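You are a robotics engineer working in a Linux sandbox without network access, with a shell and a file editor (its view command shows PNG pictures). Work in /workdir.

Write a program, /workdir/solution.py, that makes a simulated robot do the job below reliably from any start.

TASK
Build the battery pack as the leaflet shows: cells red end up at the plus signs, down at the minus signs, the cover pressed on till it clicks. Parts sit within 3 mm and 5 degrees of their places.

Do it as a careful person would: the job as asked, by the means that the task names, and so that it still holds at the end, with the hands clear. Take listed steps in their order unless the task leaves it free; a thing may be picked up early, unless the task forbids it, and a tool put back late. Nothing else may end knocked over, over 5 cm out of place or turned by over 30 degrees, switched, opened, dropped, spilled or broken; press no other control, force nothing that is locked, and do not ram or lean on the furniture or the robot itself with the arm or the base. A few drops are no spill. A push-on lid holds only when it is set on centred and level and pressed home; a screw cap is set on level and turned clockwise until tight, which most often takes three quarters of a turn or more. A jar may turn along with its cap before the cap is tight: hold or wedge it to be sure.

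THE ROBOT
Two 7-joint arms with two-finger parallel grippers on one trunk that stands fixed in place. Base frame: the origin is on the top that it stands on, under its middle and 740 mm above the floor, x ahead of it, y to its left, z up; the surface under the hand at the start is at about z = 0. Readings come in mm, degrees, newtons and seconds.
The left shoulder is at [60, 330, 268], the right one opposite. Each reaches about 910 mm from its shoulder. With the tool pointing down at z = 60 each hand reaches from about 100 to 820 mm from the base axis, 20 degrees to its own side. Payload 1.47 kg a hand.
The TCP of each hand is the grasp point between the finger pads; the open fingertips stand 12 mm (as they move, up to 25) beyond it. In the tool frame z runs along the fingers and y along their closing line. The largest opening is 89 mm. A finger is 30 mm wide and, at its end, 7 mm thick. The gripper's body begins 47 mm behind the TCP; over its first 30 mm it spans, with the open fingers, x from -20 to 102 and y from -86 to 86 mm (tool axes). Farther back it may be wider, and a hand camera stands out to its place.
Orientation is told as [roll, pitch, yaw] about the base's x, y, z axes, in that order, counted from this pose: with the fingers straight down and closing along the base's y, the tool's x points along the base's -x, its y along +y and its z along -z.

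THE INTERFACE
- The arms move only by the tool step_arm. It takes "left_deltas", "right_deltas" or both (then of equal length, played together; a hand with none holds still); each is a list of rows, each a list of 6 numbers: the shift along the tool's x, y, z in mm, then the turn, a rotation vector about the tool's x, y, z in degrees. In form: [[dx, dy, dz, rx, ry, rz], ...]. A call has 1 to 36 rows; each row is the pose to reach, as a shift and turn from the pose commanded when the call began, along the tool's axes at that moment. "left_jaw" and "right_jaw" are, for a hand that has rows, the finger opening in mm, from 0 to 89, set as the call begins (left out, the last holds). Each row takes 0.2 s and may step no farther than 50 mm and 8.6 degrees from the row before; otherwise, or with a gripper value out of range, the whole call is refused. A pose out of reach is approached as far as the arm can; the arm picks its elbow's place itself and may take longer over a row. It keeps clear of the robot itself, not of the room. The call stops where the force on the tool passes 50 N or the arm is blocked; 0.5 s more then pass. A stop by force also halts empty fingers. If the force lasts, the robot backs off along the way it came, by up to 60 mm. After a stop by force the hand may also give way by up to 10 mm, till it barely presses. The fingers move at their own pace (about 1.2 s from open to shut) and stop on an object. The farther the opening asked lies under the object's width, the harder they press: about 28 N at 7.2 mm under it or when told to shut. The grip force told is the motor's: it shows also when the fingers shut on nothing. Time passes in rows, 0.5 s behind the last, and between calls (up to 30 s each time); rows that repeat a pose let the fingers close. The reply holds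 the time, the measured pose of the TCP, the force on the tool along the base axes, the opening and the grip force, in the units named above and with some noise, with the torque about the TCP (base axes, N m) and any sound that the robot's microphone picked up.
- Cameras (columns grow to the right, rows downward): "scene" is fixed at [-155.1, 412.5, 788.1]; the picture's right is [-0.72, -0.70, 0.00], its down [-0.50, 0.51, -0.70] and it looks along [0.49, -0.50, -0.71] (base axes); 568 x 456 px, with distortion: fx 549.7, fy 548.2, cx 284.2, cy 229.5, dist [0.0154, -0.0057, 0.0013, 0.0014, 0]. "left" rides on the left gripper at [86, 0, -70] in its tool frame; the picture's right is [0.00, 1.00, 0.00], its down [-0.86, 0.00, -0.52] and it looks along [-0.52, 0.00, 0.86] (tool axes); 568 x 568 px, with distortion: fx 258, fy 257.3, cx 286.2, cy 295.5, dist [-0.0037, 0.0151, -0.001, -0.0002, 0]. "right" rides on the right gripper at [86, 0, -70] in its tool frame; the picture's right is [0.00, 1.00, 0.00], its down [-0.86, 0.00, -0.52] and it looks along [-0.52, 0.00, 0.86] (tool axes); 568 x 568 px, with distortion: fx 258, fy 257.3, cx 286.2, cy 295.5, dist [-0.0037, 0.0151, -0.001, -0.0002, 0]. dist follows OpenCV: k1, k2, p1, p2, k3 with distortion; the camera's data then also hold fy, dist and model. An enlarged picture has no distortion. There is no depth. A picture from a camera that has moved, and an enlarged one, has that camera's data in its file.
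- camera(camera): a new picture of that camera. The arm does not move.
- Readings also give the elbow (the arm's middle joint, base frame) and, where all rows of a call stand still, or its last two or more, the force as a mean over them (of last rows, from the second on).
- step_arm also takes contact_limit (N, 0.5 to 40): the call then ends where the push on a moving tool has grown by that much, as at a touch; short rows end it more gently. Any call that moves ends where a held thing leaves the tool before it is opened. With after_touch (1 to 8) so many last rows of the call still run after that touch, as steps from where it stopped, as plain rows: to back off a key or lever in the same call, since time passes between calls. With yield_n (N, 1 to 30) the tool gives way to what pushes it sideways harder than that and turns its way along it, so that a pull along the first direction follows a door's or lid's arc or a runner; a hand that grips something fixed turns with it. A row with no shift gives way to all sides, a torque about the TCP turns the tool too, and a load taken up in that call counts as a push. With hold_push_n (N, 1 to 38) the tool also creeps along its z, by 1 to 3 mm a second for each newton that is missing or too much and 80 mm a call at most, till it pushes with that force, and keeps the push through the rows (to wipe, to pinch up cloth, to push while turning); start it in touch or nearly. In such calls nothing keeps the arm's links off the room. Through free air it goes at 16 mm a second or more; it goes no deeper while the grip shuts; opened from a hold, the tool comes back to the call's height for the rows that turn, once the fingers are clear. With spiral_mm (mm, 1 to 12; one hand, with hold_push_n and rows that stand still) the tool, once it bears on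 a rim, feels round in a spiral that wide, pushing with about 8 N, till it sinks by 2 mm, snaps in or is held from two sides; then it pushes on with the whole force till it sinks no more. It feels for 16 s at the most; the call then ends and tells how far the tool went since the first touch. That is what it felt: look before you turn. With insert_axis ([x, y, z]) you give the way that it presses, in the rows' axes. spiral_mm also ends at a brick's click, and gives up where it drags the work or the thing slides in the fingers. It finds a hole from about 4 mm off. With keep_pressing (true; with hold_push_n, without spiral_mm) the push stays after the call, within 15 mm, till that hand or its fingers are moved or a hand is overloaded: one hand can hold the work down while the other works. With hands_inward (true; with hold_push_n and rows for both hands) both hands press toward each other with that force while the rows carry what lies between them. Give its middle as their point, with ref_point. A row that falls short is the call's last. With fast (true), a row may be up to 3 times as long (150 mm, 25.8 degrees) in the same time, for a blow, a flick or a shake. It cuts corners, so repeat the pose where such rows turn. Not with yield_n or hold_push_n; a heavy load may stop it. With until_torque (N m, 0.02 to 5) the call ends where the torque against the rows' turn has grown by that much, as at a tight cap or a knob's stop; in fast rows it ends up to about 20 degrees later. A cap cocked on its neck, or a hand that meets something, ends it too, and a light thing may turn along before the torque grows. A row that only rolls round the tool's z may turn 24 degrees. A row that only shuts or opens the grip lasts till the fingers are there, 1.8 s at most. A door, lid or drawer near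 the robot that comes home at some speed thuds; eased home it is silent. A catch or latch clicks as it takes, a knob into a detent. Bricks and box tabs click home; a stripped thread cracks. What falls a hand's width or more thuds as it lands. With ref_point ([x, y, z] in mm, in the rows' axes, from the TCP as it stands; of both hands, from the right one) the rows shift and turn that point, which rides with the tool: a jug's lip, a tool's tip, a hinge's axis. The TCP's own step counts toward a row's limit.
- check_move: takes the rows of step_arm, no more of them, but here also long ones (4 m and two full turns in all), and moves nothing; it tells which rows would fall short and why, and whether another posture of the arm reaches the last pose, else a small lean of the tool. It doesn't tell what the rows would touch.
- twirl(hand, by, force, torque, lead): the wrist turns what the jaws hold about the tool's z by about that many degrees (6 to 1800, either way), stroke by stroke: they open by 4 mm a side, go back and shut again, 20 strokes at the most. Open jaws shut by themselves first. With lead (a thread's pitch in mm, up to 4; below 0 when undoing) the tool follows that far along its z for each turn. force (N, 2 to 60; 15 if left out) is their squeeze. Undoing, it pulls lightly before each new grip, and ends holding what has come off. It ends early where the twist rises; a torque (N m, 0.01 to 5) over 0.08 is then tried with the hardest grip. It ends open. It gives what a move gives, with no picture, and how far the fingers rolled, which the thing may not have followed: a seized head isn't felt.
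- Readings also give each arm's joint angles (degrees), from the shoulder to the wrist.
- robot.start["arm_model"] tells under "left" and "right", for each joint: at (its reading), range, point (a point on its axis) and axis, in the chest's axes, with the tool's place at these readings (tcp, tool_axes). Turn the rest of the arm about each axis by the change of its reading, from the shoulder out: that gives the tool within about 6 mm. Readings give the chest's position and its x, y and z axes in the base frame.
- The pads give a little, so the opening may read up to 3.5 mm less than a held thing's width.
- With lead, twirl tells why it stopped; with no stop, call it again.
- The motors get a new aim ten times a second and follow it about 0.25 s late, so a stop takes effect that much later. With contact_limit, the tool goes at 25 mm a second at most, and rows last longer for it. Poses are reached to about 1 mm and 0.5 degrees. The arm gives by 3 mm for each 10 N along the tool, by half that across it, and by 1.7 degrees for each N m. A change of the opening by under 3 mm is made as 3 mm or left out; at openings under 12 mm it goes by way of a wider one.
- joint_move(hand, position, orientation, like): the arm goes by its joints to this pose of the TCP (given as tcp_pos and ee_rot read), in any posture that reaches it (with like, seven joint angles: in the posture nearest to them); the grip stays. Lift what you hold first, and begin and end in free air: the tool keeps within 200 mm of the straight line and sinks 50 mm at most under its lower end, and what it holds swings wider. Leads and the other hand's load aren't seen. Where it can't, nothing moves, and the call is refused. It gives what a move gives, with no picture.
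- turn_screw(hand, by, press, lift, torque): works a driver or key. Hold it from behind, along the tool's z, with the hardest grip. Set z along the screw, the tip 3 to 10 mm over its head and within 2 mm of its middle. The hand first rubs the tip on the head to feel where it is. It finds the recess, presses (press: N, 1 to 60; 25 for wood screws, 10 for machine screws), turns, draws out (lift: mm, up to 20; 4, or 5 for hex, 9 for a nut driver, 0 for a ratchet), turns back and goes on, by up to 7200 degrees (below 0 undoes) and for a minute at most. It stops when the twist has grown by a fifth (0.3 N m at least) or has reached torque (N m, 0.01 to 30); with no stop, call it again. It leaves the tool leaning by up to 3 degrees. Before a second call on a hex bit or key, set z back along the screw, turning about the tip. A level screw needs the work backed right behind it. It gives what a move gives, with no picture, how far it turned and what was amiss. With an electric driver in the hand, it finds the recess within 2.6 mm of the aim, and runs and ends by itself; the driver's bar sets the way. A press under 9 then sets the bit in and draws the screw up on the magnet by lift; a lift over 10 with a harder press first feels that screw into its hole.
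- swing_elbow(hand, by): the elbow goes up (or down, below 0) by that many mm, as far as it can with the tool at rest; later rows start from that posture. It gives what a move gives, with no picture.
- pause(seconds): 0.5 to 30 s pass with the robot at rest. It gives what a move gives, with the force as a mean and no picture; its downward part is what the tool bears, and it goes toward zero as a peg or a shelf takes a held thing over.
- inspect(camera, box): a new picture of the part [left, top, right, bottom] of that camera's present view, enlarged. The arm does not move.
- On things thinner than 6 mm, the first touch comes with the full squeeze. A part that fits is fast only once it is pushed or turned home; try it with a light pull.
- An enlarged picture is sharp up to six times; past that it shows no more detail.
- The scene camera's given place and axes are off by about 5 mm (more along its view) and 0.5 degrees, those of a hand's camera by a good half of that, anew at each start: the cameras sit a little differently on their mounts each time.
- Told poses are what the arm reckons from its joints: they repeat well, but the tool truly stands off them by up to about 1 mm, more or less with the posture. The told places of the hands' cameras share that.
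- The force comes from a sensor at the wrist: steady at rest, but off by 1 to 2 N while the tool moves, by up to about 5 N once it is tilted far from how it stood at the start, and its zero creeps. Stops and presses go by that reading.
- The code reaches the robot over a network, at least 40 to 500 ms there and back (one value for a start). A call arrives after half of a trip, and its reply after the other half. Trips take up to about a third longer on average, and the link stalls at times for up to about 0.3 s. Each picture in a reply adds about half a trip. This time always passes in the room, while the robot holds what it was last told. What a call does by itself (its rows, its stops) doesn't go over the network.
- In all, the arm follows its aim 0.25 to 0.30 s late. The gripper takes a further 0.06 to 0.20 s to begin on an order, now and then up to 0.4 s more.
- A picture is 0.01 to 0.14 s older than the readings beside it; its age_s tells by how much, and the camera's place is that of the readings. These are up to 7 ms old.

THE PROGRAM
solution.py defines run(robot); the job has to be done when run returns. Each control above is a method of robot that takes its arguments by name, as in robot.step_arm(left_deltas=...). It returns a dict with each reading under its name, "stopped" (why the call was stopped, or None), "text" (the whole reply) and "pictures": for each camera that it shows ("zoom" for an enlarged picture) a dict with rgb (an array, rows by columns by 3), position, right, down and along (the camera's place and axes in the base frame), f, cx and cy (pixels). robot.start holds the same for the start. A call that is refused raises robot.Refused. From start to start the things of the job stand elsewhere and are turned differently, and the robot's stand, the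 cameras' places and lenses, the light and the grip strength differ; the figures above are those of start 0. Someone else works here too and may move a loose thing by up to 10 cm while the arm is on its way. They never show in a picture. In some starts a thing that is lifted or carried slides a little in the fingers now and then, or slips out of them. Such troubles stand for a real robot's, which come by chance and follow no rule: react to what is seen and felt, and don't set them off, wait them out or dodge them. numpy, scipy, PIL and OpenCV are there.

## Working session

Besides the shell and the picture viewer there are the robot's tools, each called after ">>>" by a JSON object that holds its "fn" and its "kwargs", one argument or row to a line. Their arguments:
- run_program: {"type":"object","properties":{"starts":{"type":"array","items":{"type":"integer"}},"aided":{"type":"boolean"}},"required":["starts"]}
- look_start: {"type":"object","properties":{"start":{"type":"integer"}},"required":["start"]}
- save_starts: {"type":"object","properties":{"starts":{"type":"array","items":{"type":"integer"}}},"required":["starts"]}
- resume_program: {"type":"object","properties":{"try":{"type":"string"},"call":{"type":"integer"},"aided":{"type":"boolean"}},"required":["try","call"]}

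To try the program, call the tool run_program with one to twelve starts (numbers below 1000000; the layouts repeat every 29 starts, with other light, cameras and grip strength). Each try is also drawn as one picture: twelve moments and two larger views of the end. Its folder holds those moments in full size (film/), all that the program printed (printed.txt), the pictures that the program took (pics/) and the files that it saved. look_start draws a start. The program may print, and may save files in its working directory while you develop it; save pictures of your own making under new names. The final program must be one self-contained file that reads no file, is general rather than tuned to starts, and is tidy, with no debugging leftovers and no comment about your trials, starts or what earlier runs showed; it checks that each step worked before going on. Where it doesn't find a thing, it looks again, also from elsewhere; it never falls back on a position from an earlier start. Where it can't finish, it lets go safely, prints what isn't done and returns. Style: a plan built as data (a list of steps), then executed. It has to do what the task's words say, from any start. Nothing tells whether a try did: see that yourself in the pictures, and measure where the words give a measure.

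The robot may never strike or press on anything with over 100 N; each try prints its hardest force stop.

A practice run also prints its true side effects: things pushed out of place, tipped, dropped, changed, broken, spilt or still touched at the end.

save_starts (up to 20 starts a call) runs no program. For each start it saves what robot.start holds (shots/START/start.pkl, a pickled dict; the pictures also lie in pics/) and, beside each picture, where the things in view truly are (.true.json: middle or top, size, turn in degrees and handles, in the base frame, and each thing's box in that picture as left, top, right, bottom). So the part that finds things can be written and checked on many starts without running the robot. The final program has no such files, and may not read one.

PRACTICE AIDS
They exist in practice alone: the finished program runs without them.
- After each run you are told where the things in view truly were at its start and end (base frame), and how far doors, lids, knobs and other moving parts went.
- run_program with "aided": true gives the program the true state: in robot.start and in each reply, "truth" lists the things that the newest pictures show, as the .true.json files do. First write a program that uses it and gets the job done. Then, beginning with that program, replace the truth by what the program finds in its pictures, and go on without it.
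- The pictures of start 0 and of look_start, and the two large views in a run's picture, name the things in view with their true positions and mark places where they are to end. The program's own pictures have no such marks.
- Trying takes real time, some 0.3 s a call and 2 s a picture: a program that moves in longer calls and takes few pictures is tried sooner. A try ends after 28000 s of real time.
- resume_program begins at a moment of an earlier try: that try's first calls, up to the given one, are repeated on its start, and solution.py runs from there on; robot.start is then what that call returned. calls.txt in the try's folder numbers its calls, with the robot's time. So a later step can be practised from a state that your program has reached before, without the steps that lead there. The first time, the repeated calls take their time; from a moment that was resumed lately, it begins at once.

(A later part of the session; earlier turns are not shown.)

```bash
cd /workdir && cat src/g_arm.py
```

```text
# ---------------------------------------------------------------- the arms

LENS = np.array([86.0, 0.0, -70.0])
ROW_MM, ROW_DEGREES, ROWS_A_CALL = 45.0, 8.0, 35
FREE_HEIGHT = 108.0

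# How far a forearm may stray beyond its room to the side; a wall stands close by on the right.
LEEWAY = {"left": 400.0, "right": 8.0}

# A hold on a part: the tool's pose in the part's frame, the width between the fingers,
# and how far they reach past it.
Grip = namedtuple("Grip", "part tool width overlap")


class Lost(Trouble):
    """A part is not where it should be; it was last near this place."""

    def __init__(self, why, place):
        super().__init__(why)
        self.place = place


class Rig:
    """The robot and its newest readings."""

    def __init__(self, robot):
        self.robot, self.readings = robot, dict(robot.start)
        self.left, self.right = Arm(self, "left", 1), Arm(self, "right", -1)
        self.arms = self.left, self.right
        self.sounds, self.free_height = [], FREE_HEIGHT

    def call(self, control, **arguments):
        try:
            reply = getattr(self.robot, control)(**arguments)
        except self.robot.Refused as refusal:
            raise Trouble(f"{control} was refused: {refusal}") from refusal
        self.readings.update(reply)
        if reply.get("heard"):
            self.sounds.append(str(reply["heard"]))
        if reply.get("heard") or 'as was asked' not in (reply.get("stopped") or 'as was asked'): DBG('  !', reply.get("heard"), str(reply.get("stopped"))[:160])
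        return reply

    def other(self, arm):
        return self.right if arm is self.left else self.left


class Linkage:
    """The geometry of one arm."""

    def __init__(self, readings, name, side):
        self.name, self.side = name, side
        self.model = {key: np.array(value, float) for key, value in readings["arm_model"][name].items()}
        self.chest = pose(readings["chest position"], np.array(readings["chest axes"]).T)
        self.flange = pose(self.model["tcp"], self.model["tool_axes"].T)
        self.shoulder = carry(self.chest, self.model["point"][0])
        self.work_yaw, self.side_room = 90.0 * side, side * self.shoulder[1] + 95

    def chain(self, joints):
        """The tool's pose, and a point and the direction of each joint's axis."""
        link, points, axes = self.chest, [], []
        for angle, point, axis in zip(joints - self.model["at"], self.model["point"], self.model["axis"]):
            points.append(carry(link, point))
            axes.append(link[:3, :3] @ axis)
            rotation = turn(angle * axis)
            link = link @ pose(point - rotation @ point, rotation)
        return link @ self.flange, np.array(points), np.array(axes)

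    def solve(self, joints, target, free=np.ones(7), rounds=25):
        """The joint angles that reach the pose with the least motion of the free joints, or None."""
        for _ in range(rounds):
            tool, points, axes = self.chain(joints)
            error = np.r_[(target - tool)[:3, 3] / 300, cv2.Rodrigues(target[:3, :3] @ tool[:3, :3].T)[0][:, 0]]
            if np.linalg.norm(error) < 0.005:
                return joints
            slope = np.c_[np.cross(axes, tool[:3, 3] - points) / 300, axes].T * free
            change = np.degrees(slope.T @ np.linalg.solve(slope @ slope.T + 1e-5 * np.eye(6), error))
            joints = joints + change * min(1, 25 / np.abs(change).max())
        return None

    def postures(self, target, swings):
        """Joint angles that reach the pose, one set for each swing of the third joint that allows it."""
        for swing in swings:
            slew, roll = -self.side * self.bearing(target), self.side * self.twist(target)
            seed = np.array([slew - swing, -20, swing, 130, 0, 60, roll], float)
            joints = self.solve(seed, target, np.arange(7) != 2)
            if joints is not None:
                joints[[0, 4, 6]] = wrap(joints[[0, 4, 6]])
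                if self.slack(joints) > 2:
                    yield joints

    def slack(self, joints):
        """How many degrees are left to the nearest end of a joint's range."""
        return np.minimum(joints - self.model["range"][:, 0], self.model["range"][:, 1] - joints).min()

    def follow(self, joints, poses):
        """The joint angles on the way through the poses, as far as the arm gets."""
        for target in poses:
            joints = self.solve(joints, target, rounds=6)
            if joints is None:
                return
            yield joints

    def overhang(self, joints):
        """How far the forearm stands out beyond its room; folded to its stop, the elbow may swing anywhere."""
        _, points, axes = self.chain(joints)
        folded = joints[3] > self.model["range"][3, 1] - 1.5
        return self.side * points[3, 1] + 62 * max(axes[3, 1], 0) + 250 * folded - self.side_room

    def comfort(self, joints):
        """Above 0 with the joints within their ranges and the elbow high, off the trunk and within its room."""
        elbow = self.chain(joints)[1][3]
        return min(8 * (self.slack(joints) - 3), 85 - abs(joints[2]), elbow[2] - 330, np.hypot(*elbow[:2]) - 190,
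                   -self.overhang(joints))

    def margin(self, joints, poses):
        """The least comfort on the way through the poses."""
        comforts = [self.comfort(passed) for passed in self.follow(joints, poses)]
        return min(comforts) if len(comforts) == len(poses) else -1000.0

    def awkwardness(self, tool):
        """The cost of reaching a pose; infinite where the arm cannot."""
        twist = abs(self.twist(tool))
        if twist > 165 or self.radius(backed(tool, 110)) < 140 + 20 * np.sin(np.radians(twist)):
            return np.inf
        tips = carry(tool, np.concatenate(gripper_corners(20)[:2]))
        off_column = np.linalg.norm(tips - np.clip(tips, [*self.shoulder[:2], 57], self.shoulder), axis=1).min()
        if off_column < 84:
            return np.inf
        comfort = 0.0
        for joints in self.postures(tool, (0, 30, -30, 60)):
            comfort = min(max(comfort, self.comfort(joints)), 24)
            if comfort == 24:
                break
        return 2 * (24 - comfort) + max(twist - 130, 0) + 100 * max(86 - off_column, 0) if comfort else np.inf

    def radius(self, p):
        return np.hypot(*(p[:3, 3] - self.shoulder)[:2])

    def bearing(self, p):
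        return heading(p[:3, 3] - self.shoulder)

    def twist(self, p):
        """Roughly the wrist's roll away from the middle of its range."""
        return wrap(yaw_and_lean(p)[0] - self.bearing(p) - 180)

    def off_work_yaw(self, p):
        return abs(wrap(heading(p[:, 1]) - 90 - self.work_yaw))

    def route(self, start, end, row_mm=ROW_MM):
        """Poses that ease from start to end round the shoulder, turning the way that the wrist allows."""
        ends = np.array([[self.radius(p), self.bearing(p), p[2, 3], self.twist(p) + self.bearing(p) + 180,
                          *yaw_and_lean(p)[1]] for p in (start, end)])
        change = ends[1] - ends[0]
        if abs(wrap(change[3])) < 10:
            change[3] = wrap(change[3])
        length = np.linalg.norm(change[:3] * [1, np.radians(ends[:, 0].max()), 1])
        count = int(np.ceil(max(length / row_mm, np.linalg.norm(change[3:] * [1, 1.2, 1.2, 1]) / ROW_DEGREES)))
        speeds = np.r_[0.5, np.ones(count - 1), 0.5] if length > 20 else np.ones(max(count, 1))
        stations = ends[0] + np.outer(np.cumsum(speeds) / speeds.sum(), change)
        return [tool_pose([*(self.shoulder + radius * turn(bearing * EZ)[:, 0])[:2], z], yaw, lean)
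                for radius, bearing, z, yaw, *lean in stations]

    def path(self, *poses):
        return [p for start, end in zip(poses, poses[1:]) if apart(start, end).max() > 0.05
                for p in self.route(start, end)] + [poses[-1]]


class Arm(Linkage):
    """One arm with its gripper and camera.

    `aim` is the pose last commanded, and `housing` the housing's pose as this arm reckons it.
    """

    def __init__(self, rig, name, side):
        super().__init__(rig.readings, name, side)
        self.rig = rig
        self.aim, self.grip, self.housing = self.measured, None, None
        self.correction = np.eye(4)
        self.lens = View(rig.readings["pictures"][name])
        self.mounts = [inverse(self.aim) @ self.lens.told]

    def reading(self, what):
        return np.array(self.rig.readings[f"{self.name}_{what}"], float)

    @property
    def measured(self):
        rotation = Rotation.from_euler("xyz", self.reading("ee_rot"), degrees=True).as_matrix()
        return pose(self.reading("tcp_pos"), rotation @ POINT_DOWN)

    @property
    def opening(self):
        return float(self.reading("grip_width"))

    @property
    def load(self):
        """The pose of the held part."""
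        return self.measured @ inverse(self.grip.tool)

    # -- moving

    def step(self, poses, jaw=None, **options):
        """One call of step_arm through these poses; tells why it stopped, if it did."""
        options[f"{self.name}_deltas"] = [to_row(inverse(self.aim) @ p).tolist() for p in poses]
        if jaw is not None:
            options[f"{self.name}_jaw"] = float(np.clip(jaw, 0, 89))
        stopped = self.rig.call("step_arm", **options)["stopped"]
        error = to_row(inverse(poses[-1]) @ self.measured)
        self.aim = poses[-1] @ from_row(np.where(np.abs(error) > [1.2, 1.2, 1.2, 0.6, 0.6, 0.6], 1, 0.3) * error)
        self.check_grip()
        return stopped

    def check_grip(self):
        if self.grip and self.opening < max(self.grip.width - 4.5, 1.5):
            name = self.grip.part.name
            self.let_go(8)
            raise Lost(f"the {name} is not between the fingers", self.measured[:3, 3])

    def keep_elbow_in(self, poses):
        """Swings the elbow a little if these poses would take it too far out."""
        def worst(joints):
            return max(map(self.overhang, self.follow(joints, poses)), default=0)

        now = self.reading("joint angles")
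        limit = max(LEEWAY[self.name], self.overhang(now) + 1)
        if worst(now) > limit:
            joints = min(self.postures(self.aim, now[2] + np.arange(-24, 25, 8), now[5] < 0), key=worst, default=now)
            DBG('  swing', self.name, now.round(), joints.round(), worst(now), worst(joints))
            if worst(joints) > limit or not self.take_posture(self.aim, joints):
                raise Trouble(f"the {self.name} elbow has no room for that move")

    def play(self, poses, jaw=None, **options):
        """Goes through any number of poses; tells why it stopped, if it did."""
        while poses:
            count = 1
            while count < min(len(poses), ROWS_A_CALL) and apart(self.aim, poses[count])[1] < 165:
                count += 1
            self.keep_elbow_in(poses[:count])
            stopped = self.step(poses[:count], jaw, **options)
            if stopped:
                return stopped
            poses, jaw = poses[count:], None
        return None

    def move(self, *targets, jaw=None):
        """Moves through free air."""
        for _ in range(2):
            stopped = self.play(self.path(self.aim, *targets), jaw)
            if stopped:
                raise Trouble(f"the {self.name} arm was {stopped}")
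            short = apart(targets[-1], self.measured)
            if (short < (5, 3)).all():
                return
            if (short > (25, 10)).any():
                break
            targets, jaw = targets[-1:], None
        raise Trouble(f"the {self.name} arm fell short of its aim")

    def feel(self, target, limit, via=None, last_rows_mm=1.5):
        """Moves slowly, and slower at the end, until the push has grown by the limit; tells whether it touched."""
        start = self.aim if via is None else via
        back = (start - target)[:3, 3]
        near = shifted(target, back * 9 / max(np.linalg.norm(back), 9))
        poses = self.route(self.aim, start, 5) + self.route(start, near, 5) + self.route(near, target, last_rows_mm)
        return bool(self.play(poses, contact_limit=limit))

    def lowest(self, tool):
        """The height of the lowest point of the gripper and its load."""
        points = gripper_corners(self.opening)
        if self.grip:
            points.append(carry(inverse(self.grip.tool), self.grip.part.points))
        return carry(tool, np.concatenate(points))[:, 2].min()

    def raised(self, tool, height):
        return shifted(tool, max(height - self.lowest(tool), 0) * EZ)

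    def aloft(self, tool, extra=0.0):
        """The pose, raised as far as needed to clear everything on the bench."""
        return self.raised(tool, self.rig.free_height + extra)

    def travel(self, target, jaw=None, then=None):
        """Goes up, across and down to a pose, in a posture that also suits the pose to come `then`."""
        if jaw is not None and self.lowest(self.aim) < self.rig.free_height - 15:
            self.move(self.aloft(self.aim))
        way = [self.aloft(target), target]
        self.change_posture(way if then is None else [*way, then, self.aloft(then, 50)])
        if jaw is not None and abs(jaw - self.opening) > 5 and apart(self.aim, way[0])[0] < 100:
            self.set_jaw(jaw)
        self.move(self.aloft(self.aim), *way, jaw=jaw)

    def change_posture(self, ahead):
        """Takes another posture, here or on the way to the coming poses, if the present one does not suit them."""
        now = self.reading("joint angles")
        margin = self.margin(now, self.path(self.aim, self.aloft(self.aim), *ahead))
        best, choice, here = min(margin, 40) + 2, None, self.aloft(self.aim, 30)
        for start, end, enough in ((here, here, 16), (self.aloft(self.aim, 55), self.aloft(ahead[0], 55), 0)):
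            if best > enough:
                break
            poses = self.path(end, *ahead)
            for joints in self.postures(end, range(-60, 76, 15)):
                merit = min(self.margin(joints, poses), 40) - abs(joints[2]) / 15
                if merit > best:
                    best, choice = merit, (start, end, joints)
        if margin < 0 or choice: DBG('  posture', self.name, round(margin), '->', round(best), now.round(), choice and choice[2].round(), choice and choice[0] is not choice[1] and 'far')
        if choice:
            self.move(self.aloft(self.aim), choice[0])
            self.take_posture(*choice[1:])

    def take_posture(self, target, joints):
        """Goes to a pose by the joints; tells whether there was a way."""
        angles = Rotation.from_matrix(target[:3, :3] @ POINT_DOWN).as_euler("xyz", degrees=True)
        try:
            stopped = self.rig.call("joint_move", hand=self.name, position=target[:3, 3].tolist(),
                                    orientation=angles.tolist(), like=joints.tolist())["stopped"]
        except Trouble:
            return False
        self.aim = self.measured
        self.check_grip()
        if stopped:
            raise Trouble(f"the {self.name} arm was {stopped}")
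        return True

    def set_jaw(self, opening):
        self.step([self.aim], opening)

    def let_go(self, gap):
        self.grip = None
        self.set_jaw(self.opening + gap)

    # -- looking

    def tool_at(self, view):
        """The tool's pose when the picture was taken."""
        return view.told @ inverse(mean_pose(self.mounts[-12:]))

    def look_past_load(self, points):
        view = self.look_at(points)
        if self.grip:
            view.fill(view.free, carry(self.load, self.grip.part.points * 1.1), 0)
        return view

    def look_at(self, points, between_fingers=False):
        """An enlarged picture that holds these points, with the grippers marked as hiding what is behind."""
        pixels = self.lens.project(points, self.measured @ self.mounts[-1] @ self.correction)
        limit = self.lens.size
        pixels = np.clip(pixels, 0, limit)
        size = int(np.clip(np.ptp(pixels, axis=0).max(), 96, limit.min()))
        left, top = np.clip((pixels.min(axis=0) + pixels.max(axis=0) - size) / 2, 0, limit - size).astype(int).tolist()
        reply = self.rig.call("inspect", camera=self.name, box=[left, top, left + size, top + size])
        view = View(reply["pictures"]["zoom"], self.correction)
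        self.mounts.append(inverse(self.measured) @ view.told)
        for arm in self.rig.arms:
            for corners in carry(arm.measured, gripper_corners(arm.opening)[8 * between_fingers:10]):
                if carry(inverse(view.camera), corners)[:, 2].min() > 10:
                    view.fill(view.free, corners, 0)
        return view


def vantage(point, height, yaw, slant=0.0):
    """The upright tool pose whose camera sees the point from this height, `slant` off the vertical."""
    tool = tool_pose((0, 0, 0), yaw)
    eye = point + height * (EZ + np.tan(np.radians(slant)) * tool[:3, 0])
    return shifted(tool, eye - tool[:3, :3] @ LENS)


def box_round(where, half_sizes):
    return carry(where, lattice(*[(-h, h) for h in half_sizes]))
```

```bash
cd /workdir && sed -i 's/np.arange(-24, 25, 8), now\[5\] < 0), key=worst/np.arange(-24, 25, 8)), key=worst/' src/g_arm.py && grep -n "postures(" src/*.py && cat src/i_job.py
```

```text
src/g_arm.py:80:    def postures(self, target, swings):
src/g_arm.py:130:        for joints in self.postures(tool, (0, 30, -30, 60)):
src/g_arm.py:226:            joints = min(self.postures(self.aim, now[2] + np.arange(-24, 25, 8)), key=worst, default=now)
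src/g_arm.py:299:            for joints in self.postures(end, range(-60, 76, 15)):
src/i_job.py:42:            joints = max(arm.postures(parked, range(-30, 46, 15)), key=lambda j: arm.margin(j, way_in))
# ---------------------------------------------------------------- the job

TRIES = 12
HOVER_HEIGHT = 36.0

# From where the empty housing is looked at: the hand's swing, and the camera's height and slant.
HOUSING_VIEWS = (75, 165, 22), (0, 150, 22), (-70, 160, 26), (50, 140, 28), (-40, 190, 30), (70, 180, 18)

# Sideways shifts to try where a part catches on a rim; it is lined up anew for each round.
NUDGE_ROUNDS = [np.r_[np.zeros((1, 3)), nudges] for nudges in (ring(0), ring(4), 1.5 * ring(8)[1::2], 2.2 * ring(8))]


class Job:
    """The steps that the plan is made of."""

    def __init__(self, robot):
        self.rig, self.bench = Rig(robot), None

    # -- getting ready

    def find_housing(self):
        spotted = [spot_housing(View(picture)) for picture in self.rig.readings["pictures"].values()]
        for arm, y in itertools.product(self.rig.arms, (160, 300)):
            if best_first(spotted)[0][0] < 0.65:
                arm.travel(tool_pose([340, y * arm.side, 320], 180))
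                spotted.append(spot_housing(arm.look_at(box_round(pose([340, 0, 0]), (150, 400, 0)))))
        likeness, where = best_first(spotted)[0]
        if likeness < 0.6:
            raise Trouble("the housing is nowhere to be seen")
        self.bench = Bench(where, [arm.shoulder for arm in self.rig.arms])
        for arm in self.rig.arms:
            arm.side_room = max(arm.side_room, arm.side * where[1, 3] + 520)

    def parking(self, arm):
        return tool_pose([340, self.bench.housing[1, 3] + 360 * arm.side, 270], arm.work_yaw)

    def ready_arms(self):
        """Parks both arms with their joints far from the ends of their ranges."""
        for arm in sorted(self.rig.arms, key=lambda a: a.side * (a.aim - self.parking(a))[1, 3]):
            parked = self.parking(arm)
            way_in = arm.path(parked, tool_pose(self.bench.housing[:3, 3] + 120 * EZ, arm.work_yaw))
            joints = max(arm.postures(parked, range(-30, 46, 15)), key=lambda j: arm.margin(j, way_in))
            if not arm.take_posture(parked, joints):
                arm.travel(parked)

    def park(self, arm):
        if apart(arm.aim, self.parking(arm))[0] > 70:
            arm.travel(self.parking(arm))

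    def make_way_for(self, arm):
        self.park(self.rig.other(arm))

    def measure_housing(self, hand):
        """Looks at the empty housing from several sides, which also tells how the camera sits on the hand."""
        arm = getattr(self.rig, hand)
        self.make_way_for(arm)
        views, guesses = [], []
        for swing, height, slant in HOUSING_VIEWS:
            try:
                arm.travel(vantage(self.bench.housing[:3, 3], height, arm.work_yaw + swing * arm.side, slant), 89)
            except Trouble:
                continue
            view = arm.look_at(box_round(self.bench.housing, (85, 50, 0)))
            likeness, guess = spot_housing(view, self.bench.housing)
            if likeness < 0.6:
                likeness, guess = spot_housing(view)
            if likeness > 0.6:
                views.append(view)
                guesses.append(guess)
                self.bench.housing = guess
            if len(views) >= 3:
                correction, seen, agreement = calibrate(views[-3:], guesses[-3:])
                DBG('agreement', agreement)
                if agreement > 0.75:
                    arm.correction = correction
                    self.note_housing(arm, seen)
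                    return
        raise Trouble(f"the {hand} camera gives no steady view of the housing")

    def note_housing(self, arm, seen):
        """The other arm keeps its own reckoning, unless the housing has plainly moved since."""
        arm.housing = self.bench.housing = seen
        other = self.rig.other(arm)
        if other.housing is None or (apart(other.housing, seen) > (3.5, 1.5)).any():
            other.housing = seen

    # -- finding the parts

    def still_needed(self, part):
        return sum(p is part for _, p, _ in LEAFLET) - sum(thing.part is part for thing in self.bench.built)

    def stations(self, arm, spot, circling):
        """Three poses for looking at a spot, from all round it or else from high above."""
        housing_x, middle, _ = self.bench.housing[:3, 3]
        x, out = np.clip(spot[0], 345, 375), min(arm.side * (spot[1] - middle), 320)
        if circling:
            centre = np.array([min(spot[0], housing_x + 90), middle + arm.side * out, 30])
            return [vantage(centre, 220, arm.bearing(pose(centre)) + yaw, 27) for yaw in (85, 180, 275)]
        return [tool_pose([x + dx, middle + arm.side * (out + dy), 240], arm.work_yaw)
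                for dx, dy in ((-60, -50), (70, -30), (-20, 90))]

    def survey(self, spot, wanted, circle_it=False):
        """Looks at the bench round a spot from three places and notes the parts there."""
        def effort(option):
            arm, circling = option
            own_side = arm.side * (spot[1] - self.bench.housing[1, 3]) > 0
            return sum(map(arm.awkwardness, self.stations(arm, spot, circling))) - 150 * own_side - 200 * circling

        arm, circling = min(itertools.product(self.rig.arms, {False, circle_it}), key=effort)
        self.make_way_for(arm)
        stations, views = self.stations(arm, spot, circling), []
        while stations:
            stations.sort(key=lambda station: apart(arm.aim, station).sum())
            arm.travel(stations.pop(0), 89)
            views.append(arm.look_at(box_round(pose([*spot[:2], 30]), (185, 160, 0))))
        DBG('survey', spot, circling)
        for part in filter(self.still_needed, (CELL, BOARD, SPACER, PLATE, COVER)):
            found = [where for where in find(part, views, part is wanted) if abs(where[1, 3] - spot[1]) < 190
                     and not self.bench.rules_out(part, where)]
            for thing in self.bench.loose_of(part):
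                in_view = sum(view.shows(box_round(thing.where, part.size / 2)).all() for view in views) >= 2
                seen_again = any(part is not CELL or apart(thing.where, where)[0] < 20 for where in found)
                if seen_again or in_view and abs(thing.where[1, 3] - spot[1]) < 170:
                    self.bench.forget(thing)
            for where in found if part is CELL else found[:1]:
                flip, self.bench.way_known[part] = way_round(part, views, where)
                self.note(Thing(part, where @ flip))
        self.rig.free_height = max(FREE_HEIGHT, self.bench.highest() + 15)

    def note(self, thing):
        """Notes a thing as loose, unless it is a cell that stands the right way up in a bore."""
        local = inverse(self.bench.housing) @ thing.where
        for _, part, seat in LEAFLET:
            if part is thing.part is CELL and apart(seat, local)[0] < 9 and seat[2, 2] * local[2, 2] > 0.98:
                if not self.bench.filled(seat):
                    self.bench.built.append(Thing(part, seat))
                return
        self.bench.loose.append(thing)

    def search(self, part, last_seen):
        """Surveys where a part was last seen, then the bench round the housing, till all its kind are found."""
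        housing = self.bench.housing[:3, 3]
        side = 1 if part in (CELL, BOARD) else -1
        if last_seen is not None:
            self.survey(last_seen, part, circle_it=len(self.bench.failed_picks) % 2 == 1)
        for dx, dy in ((-25, 265), (-25, 20), (-25, -265), (-190, 100), (-190, -140), (-25, 480), (130, 330)):
            if len(self.bench.loose_of(part)) >= self.still_needed(part):
                break
            self.survey(housing + [dx, side * dy, 0], part)
        if not self.bench.loose_of(part):
            raise Trouble(f"no loose {part.name} is to be seen")

    # -- handling

    def take(self, pick):
        """From just short of a thing, looks at it once more and closes the fingers on it."""
        arm, (part, where), grip, _ = pick
        view = arm.look_at(box_round(where, part.size / 2 + 12))
        tilt = 1 if np.abs(where[2, :3]).max() > 0.9999 else 4
        seen, share = max((fit([view], part.outline, where @ pose(slip), (2.5, 2.5, 2, tilt, tilt, 2), (5, 3, 1.5, 0.8),
                               pose(where[:3, 3])) for slip in part.slips), key=lambda fitted: fitted[1])
        DBG('  take', round(share, 2), to_row(inverse(where) @ seen))
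        if share < 0.4 or apart(where, seen)[0] > 12:
            raise Lost(f"the {part.name} is no longer where it was seen", where[:3, 3])
        seen, target = levelled(seen), levelled(seen) @ grip.tool
        lined_up = backed(target, (target - arm.aim)[:3, 3] @ target[:3, 2] - 5)
        dip = max(finger_reach(grip.width) - finger_reach(arm.opening), 0) + 0.5
        goal = arm.raised(target, dip + 0.5)
        if arm.feel(goal, 5, via=lined_up):
            DBG('  touched, short', to_row(inverse(target) @ arm.measured), arm.reading('contact_force'))
            if apart(target, arm.measured)[0] > max(grip.overlap, 1.5) + 2:
                raise Lost(f"the fingers met something on their way to the {part.name}", where[:3, 3])
            arm.move(backed(arm.measured, dip))
        elif apart(goal, arm.measured)[0] > 4.5:
            raise Lost(f"the {arm.name} arm fell short of the {part.name}", where[:3, 3])
        arm.set_jaw(0)
        DBG('  shut', arm.opening, arm.reading('gripper_force'), arm.reading('contact_force'))
        if not max(grip.width - 4, 1.5) < arm.opening < grip.width + 3:
            arm.set_jaw(pick.opening)
            raise Lost(f"the fingers did not close squarely on the {part.name}", where[:3, 3])
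        held = inverse(arm.measured) @ seen
        held[1, 3] = 0
        arm.grip = grip._replace(tool=inverse(held))

    def drag(self, arm, tool, shift):
        """Bears lightly on a thing with the fingertips and slides it along."""
        DBG('  drag', arm.name, tool[:3, 3], *np.round(np.hstack(yaw_and_lean(tool))), shift)
        self.bench.failed_drags.append(unit(shift))
        self.make_way_for(arm)
        arm.travel(arm.aloft(shifted(tool, 15 * EZ)), 4, then=tool)
        if arm.feel(shifted(tool, -6 * EZ), 3):
            arm.step(arm.route(arm.aim, shifted(arm.aim, shift), 3), hold_push_n=3)
        arm.move(arm.aloft(arm.aim))

    def pick_up(self, planner, just_seen):
        """Picks up the handiest part of a kind; one that lies at the housing comes first."""
        things = self.bench.loose_of(planner.part)
        things = [thing for thing in things if self.bench.at_housing(thing.where[:3, 3])] or things
        pick = planner.pick(things)
        if pick is None:
            if just_seen:
                self.drag(*planner.drag(things[0]))
            raise Lost(f"the fingers had no room round the {planner.part.name}", things[0].where[:3, 3])
        arm, tool = pick.arm, pick.thing.where @ pick.grip.tool
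        self.make_way_for(arm)
        self.bench.failed_picks.append(tool)
        arm.travel(backed(tool, planner.part.bite + 16), pick.opening, then=tool)
        self.bench.forget(pick.thing)
        self.take(pick)
        if arm.feel(shifted(arm.aim, 22 * EZ), 12, last_rows_mm=5):
            arm.let_go(pick.opening - arm.opening)
            raise Lost(f"the {planner.part.name} does not come free", tool[:3, 3])
        self.bench.failed_picks.pop()

    @staticmethod
    def measure_grip(arm):
        """Sees how the part sits in the fingers now."""
        part = arm.grip.part
        view = arm.look_at(box_round(arm.load, part.size / 2 + 14), between_fingers=True)
        tool = arm.tool_at(view)
        pads = backed(tool, part.bite / 2 - finger_reach(arm.opening))
        seen, share = fit_in_hand(part, view, tool @ inverse(arm.grip.tool), pads)
        DBG('  in hand', round(share, 2), to_row(inverse(pads) @ seen @ arm.grip.tool @ inverse(tool) @ pads))
        if share > 0.4:
            arm.grip = arm.grip._replace(tool=inverse(seen) @ tool)

    def hand_over(self, planner, giver):
        """Passes the part to the other hand, which takes it from another side."""
        _, pick = planner.handover(giver, giver.grip, 2)
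        if pick is None:
            raise Trouble(f"the other hand cannot take the {planner.part.name}")
        taker = pick.arm
        self.make_way_for(giver)
        giver.travel(pick.thing.where @ giver.grip.tool)
        self.measure_grip(giver)
        pick = pick._replace(thing=Thing(planner.part, giver.load))
        tool = pick.thing.where @ pick.grip.tool
        DBG('  handover', *np.round(np.hstack(yaw_and_lean(giver.aim))), '|', *np.round(np.hstack(yaw_and_lean(tool))))
        taker.travel(backed(tool, 80), pick.opening, then=tool)
        try:
            taker.move(backed(tool, planner.part.bite + 16))
            giver.check_grip()
            self.take(pick)
        except Trouble:
            taker.move(backed(tool, 80))
            raise
        giver.let_go(12)
        giver.move(backed(giver.aim, 70))
        return taker

    def show(self, holder):
        """Turns the part's broad faces toward the other hand's camera, to see which way round it is."""
        part, viewer = holder.grip.part, self.rig.other(holder)
        for yaw in (180, 0) if holder.grip.width == part.size.min() else (90, -90):
            self.make_way_for(holder)
            holder.travel(tool_pose(MEETING_PLACE, yaw))
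            viewer.travel(tool_pose(MEETING_PLACE + [0, 200 * viewer.side, 60], -viewer.work_yaw), 89)
            view = viewer.look_at(box_round(holder.load, part.size / 2 + 14))
            where, _ = fit([view], part.outline, holder.load, (3, 3, 3, 3, 3, 3))
            flip, self.bench.way_known[part] = way_round(part, [view], where)
            holder.check_grip()
            holder.grip = holder.grip._replace(tool=flip @ holder.grip.tool)
            if self.bench.way_known[part]:
                return
        raise Trouble(f"it cannot be seen which way round the {part.name} is")

    def track_housing(self, arm):
        """Sees where the housing stands now, for its jig can slide."""
        def fitted(view, guess):
            return fit([view], self.bench.outline, guess, (3, 3, 0.7, 0.02, 0.02, 1.5), (3.5, 2, 1, 0.7))

        known = arm.housing
        seen, share = fitted(arm.look_past_load(box_round(known, (80, 45, 0))), known)
        DBG('  track', round(share, 2), to_row(inverse(known) @ seen))
        if share < 0.5:
            arm.travel(arm.aloft(vantage(known[:3, 3], 260, arm.work_yaw, -10)))
            view = arm.look_past_load(box_round(known, (180, 150, 0)))
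            shifts = lattice(range(-114, 115, 3), range(-114, 115, 3), [0])
            seen, share = fitted(view, sweep(view, self.bench.outline, spun(known, range(-30, 31, 3)), shifts, 1.5))
            DBG('  swept', round(share, 2), to_row(inverse(known) @ seen))
        if share < 0.5:
            raise Trouble("the housing is not seen where it stood")
        self.note_housing(arm, seen)

    def line_up(self, planner, arm):
        """Holds the part above its seat; gives the seating, or None if this grip will not do."""
        held_by_edge = abs(arm.grip.tool[np.argmin(planner.part.size), 2]) < 0.6
        if held_by_edge and not self.bench.way_known[planner.part]:
            self.show(arm)
        for looked in range(4):
            _, seating = planner.seating(arm, arm.grip)
            if seating is None:
                return None
            hover = self.hover(arm, seating)
            if not looked:
                self.make_way_for(arm)
                arm.travel(arm.aloft(shifted(hover, (arm.housing[:3, 3] - carry(hover, LENS)) * [1, 1, 0])), then=hover)
                self.track_housing(arm)
                if planner.part is COVER and not self.sits(arm, self.bench.built[-1]):
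                    raise Trouble("the contact plate is no longer in its place")
            elif (apart(hover, arm.aim) < (4, 3)).all():
                return seating
            arm.move(self.hover(arm, seating))
            self.measure_grip(arm)
        raise Trouble(f"the {planner.part.name} does not sit still in the fingers")

    @staticmethod
    def hover(arm, seating):
        return arm.raised(arm.housing @ seating.seat @ arm.grip.tool, DECK_HEIGHT + HOVER_HEIGHT)

    @staticmethod
    def lower(arm, seating, nudges):
        """Lowers the part into its guides, nudging it aside where it catches on their rim; tells how far is left."""
        part, release = arm.grip.part, seating.release
        home = arm.housing @ seating.seat @ arm.grip.tool
        slow = np.arange(part.entry + 2, part.entry - 3, -1.5)
        left = arm.measured[2, 3] - home[2, 3]
        for nudge in nudges:
            line = shifted(home, turn(heading(home[:, 0]) * EZ) @ nudge)
            for _ in range(2):
                levels = np.r_[np.arange(left, slow[0] + 1, -5), slow, np.arange(slow[-1] - 4, 0, -4)]
                levels = [left, *levels[(levels < left) & (levels > release)], release]
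                arm.play([shifted(line, z * EZ) for z in levels], contact_limit=4)
                left = arm.measured[2, 3] - home[2, 3]
                DBG('  insert', np.round(nudge[:2], 1), (arm.measured - home)[:3, 3], 'rel', round(release, 1), arm.reading('contact_force'))
                if left < release + 2:
                    return left
                if abs(left - part.entry) < 3:
                    break
            if not -12 < left - part.entry < 8:
                return left
            arm.move(shifted(line, (left + 2.5) * EZ))
            left += 2.5
        return left

    def insert(self, planner, arm):
        """Brings the part far enough into its guides, changing hands if need be; tells which hand did."""
        part = planner.part
        for nudges in NUDGE_ROUNDS:
            for _ in range(5):
                seating = self.line_up(planner, arm)
                if seating:
                    break
                arm = self.hand_over(planner, arm)
            else:
                raise Trouble(f"no grip lets the {part.name} go in")
            left = self.lower(arm, seating, nudges)
            if left < max(seating.release + 2, {CELL: part.fall, COVER: 4}.get(part, 0)):
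                return arm
            arm.feel(shifted(arm.aim, max(part.entry + 4 - left, 2) * EZ), 12)
            arm.move(arm.aloft(arm.aim, 25))
            if left > part.entry + 8 and len(nudges) > 1:
                raise Lost(f"something is in the way of the {part.name}", arm.housing[:3, 3])
        raise Trouble(f"the {part.name} does not go in")

    def press_home(self, arm):
        """Presses the held cover down until it clicks; a light pull shows if a silent one holds."""
        self.rig.sounds.clear()
        for force in (26, 38):
            arm.step([arm.aim] * 9, hold_push_n=force, insert_axis=(-arm.aim[2, :3]).tolist())
            DBG('  press', force, arm.measured[:3, 3], arm.reading('contact_force'))
            if any(word in sound for sound in self.rig.sounds for word in ("snap", "click")):
                return
        if not arm.feel(shifted(arm.aim, 6 * EZ), 3.5, last_rows_mm=0.5):
            raise Trouble("the cover does not click")

    def sits(self, arm, thing):
        """Whether the top of the part is seen at its seat."""
        home = arm.housing @ thing.where
        view = arm.look_past_load(box_round(home, thing.part.size / 2 + 10))
        outline = functools.partial(self.bench.top_outline, thing)
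        seen, share = fit([view], outline, arm.housing, (0.8, 0.8, 2, 0.7, 0.7, 0.7), (2.5, 1.2, 0.7), home)
        error = to_row(inverse(home) @ seen @ thing.where)
        DBG('  sits', round(share, 2), error)
        return share > 0.55 and (np.abs(error) < (2.5, 2.5, 3.5, 3, 3, 3)).all()

    def look_over(self, arm, thing):
        """Whether the part is seen at its seat, from behind the housing or else from before it."""
        self.make_way_for(arm)
        for swing in (45, -40):
            arm.travel(vantage((arm.housing @ thing.where)[:3, 3], 170, arm.work_yaw + swing * arm.side, 18), 70)
            if self.sits(arm, thing):
                return True
        return False

    @staticmethod
    def tamp(arm, thing):
        """Pushes lightly on both ends of a part that may have stuck on its way down."""
        part, seat = thing
        for end in (-0.3, 0.3, 0):
            spot = carry(arm.housing, seat[:3, 3] + part.size * [end, 0, 0.5])
            tool = backed(tool_pose(spot, arm.work_yaw), finger_reach(0))
            arm.travel(arm.aloft(tool), 0)
            arm.feel(tool, 5)

    def put_in(self, planner, arm):
        """Brings the held part to its seat, lets go and looks whether it is there."""
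        part, seat = thing = Thing(planner.part, planner.seat)
        arm = self.insert(planner, arm)
        if part is COVER:
            self.press_home(arm)
        arm.let_go(RELEASE_GAP)
        arm.move(arm.aloft(arm.aim, 15))
        if part is CELL and self.sits(arm, thing) or self.look_over(arm, thing):
            return
        if part in (BOARD, SPACER, PLATE):
            DBG('  tamp')
            self.tamp(arm, thing)
        raise Lost(f"the {part.name} is not seen in its place", (arm.housing @ seat)[:3, 3])

    def set_down(self, arm):
        """Puts the held part on a free spot of the bench, and tells where."""
        spot, held = self.bench.free_spot(), arm.grip.tool
        upright = tool_pose(spot, 180 - 45 * arm.side)
        tool = pose(spot, (levelled(upright @ inverse(held), 30) @ held)[:3, :3])
        arm.move(arm.aloft(arm.aim, 50))
        self.make_way_for(arm)
        arm.travel(arm.aloft(tool, 50), then=arm.raised(tool, 0))
        arm.move(arm.raised(tool, 70))
        arm.feel(arm.raised(tool, -4), 4)
        arm.let_go(16)
        arm.move(arm.aloft(arm.aim))
        return spot

    def holder(self):
        return next((arm for arm in self.rig.arms if arm.grip), None)

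    def found_seated(self, thing, last_seen):
        """Whether a part that was last seen at the housing is in its seat after all."""
        arm = self.rig.left if self.bench.housing[1, 3] > 0 else self.rig.right
        return last_seen is not None and self.bench.at_housing(last_seen) and self.look_over(arm, thing)

    def build_in(self, part, seat, last_seen=None):
        """Fetches one part and seats it, starting over from what is seen whenever that goes wrong.

        A part that twice will not go in is set down and taken anew; if it is the cover, the plate is seen to first.
        """
        planner, tries_in_hand = Planner(self.rig, self.bench, part, seat), 0
        self.bench.failed_picks, self.bench.failed_drags = [], []
        for _ in range(TRIES):
            if self.bench.filled(seat):
                return
            try:
                if not self.holder():
                    if self.found_seated(Thing(part, seat), last_seen):
                        break
                    must_look = last_seen is not None or not self.bench.loose_of(part)
                    if must_look:
                        self.search(part, last_seen)
                    if self.bench.filled(seat):
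                        return
                    last_seen, tries_in_hand = None, 0
                    self.pick_up(planner, just_seen=must_look)
                if tries_in_hand < 2:
                    tries_in_hand += 1
                    self.put_in(planner, self.holder())
                    break
                last_seen = self.set_down(self.holder())
            except Trouble as trouble:
                print(f"Trying again: {trouble}.")
                last_seen = trouble.place if isinstance(trouble, Lost) else last_seen
                continue
            if part is COVER:
                self.build_in(*self.bench.built.pop(), last_seen=self.bench.housing[:3, 3])
        else:
            raise Trouble(f"the {part.name} is not in its place after {TRIES} tries")
        self.bench.built.append(Thing(part, seat))

    def withdraw(self):
        """Sets down what is still held and takes the hands away."""
        for arm in sorted(self.rig.arms, key=lambda a: a.grip is None):
            try:
                if arm.grip:
                    self.set_down(arm)
                self.park(arm)
            except Trouble as trouble:
                print(f"The {arm.name} hand is not clear: {trouble}.")


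# ---------------------------------------------------------------- the plan

SIGNS = dict(zip(COLUMNS, "+-+-+"))

# The leaflet's order: what goes in, and its seat in the housing's frame.
LEAFLET = [(f"cell, red end {end}, in bore {number}", CELL, pose([x, y, -12.3], turn(flip * EX)))
           for sign, end, flip in (("+", "up", 0), ("-", "down", 180))
           for number, (x, y) in enumerate(BORES, 1) if SIGNS[x] == sign]
LEAFLET += [("circuit board in its slot", BOARD, pose([*SLOT[:2], -8.3])),
            ("spacer over the cells", SPACER, pose([0, GRID_Y, 4.5])),
            ("contact plate on the pins", PLATE, pose([0, GRID_Y, 22.7])),
            ("cover pressed on", COVER, pose([0, 0, 16.5]))]

Step = namedtuple("Step", "title action arguments")


def make_plan():
    return [Step("housing found", Job.find_housing, ()),
            Step("arms ready", Job.ready_arms, ()),
            *(Step(f"housing measured by the {hand} hand", Job.measure_housing, (hand,)) for hand in ("right", "left")),
            *(Step(title, Job.build_in, (part, seat)) for title, part, seat in LEAFLET)]


def run(robot):
    job, plan = Job(robot), make_plan()
    for number, step in enumerate(plan):
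        try:
            step.action(job, *step.arguments)
        except Trouble as trouble:
            print(f"Stopped: {trouble}. Not done: {'; '.join(left.title for left in plan[number:])}.")
            break
        print(f"Done: {step.title}.")
    job.withdraw()
```

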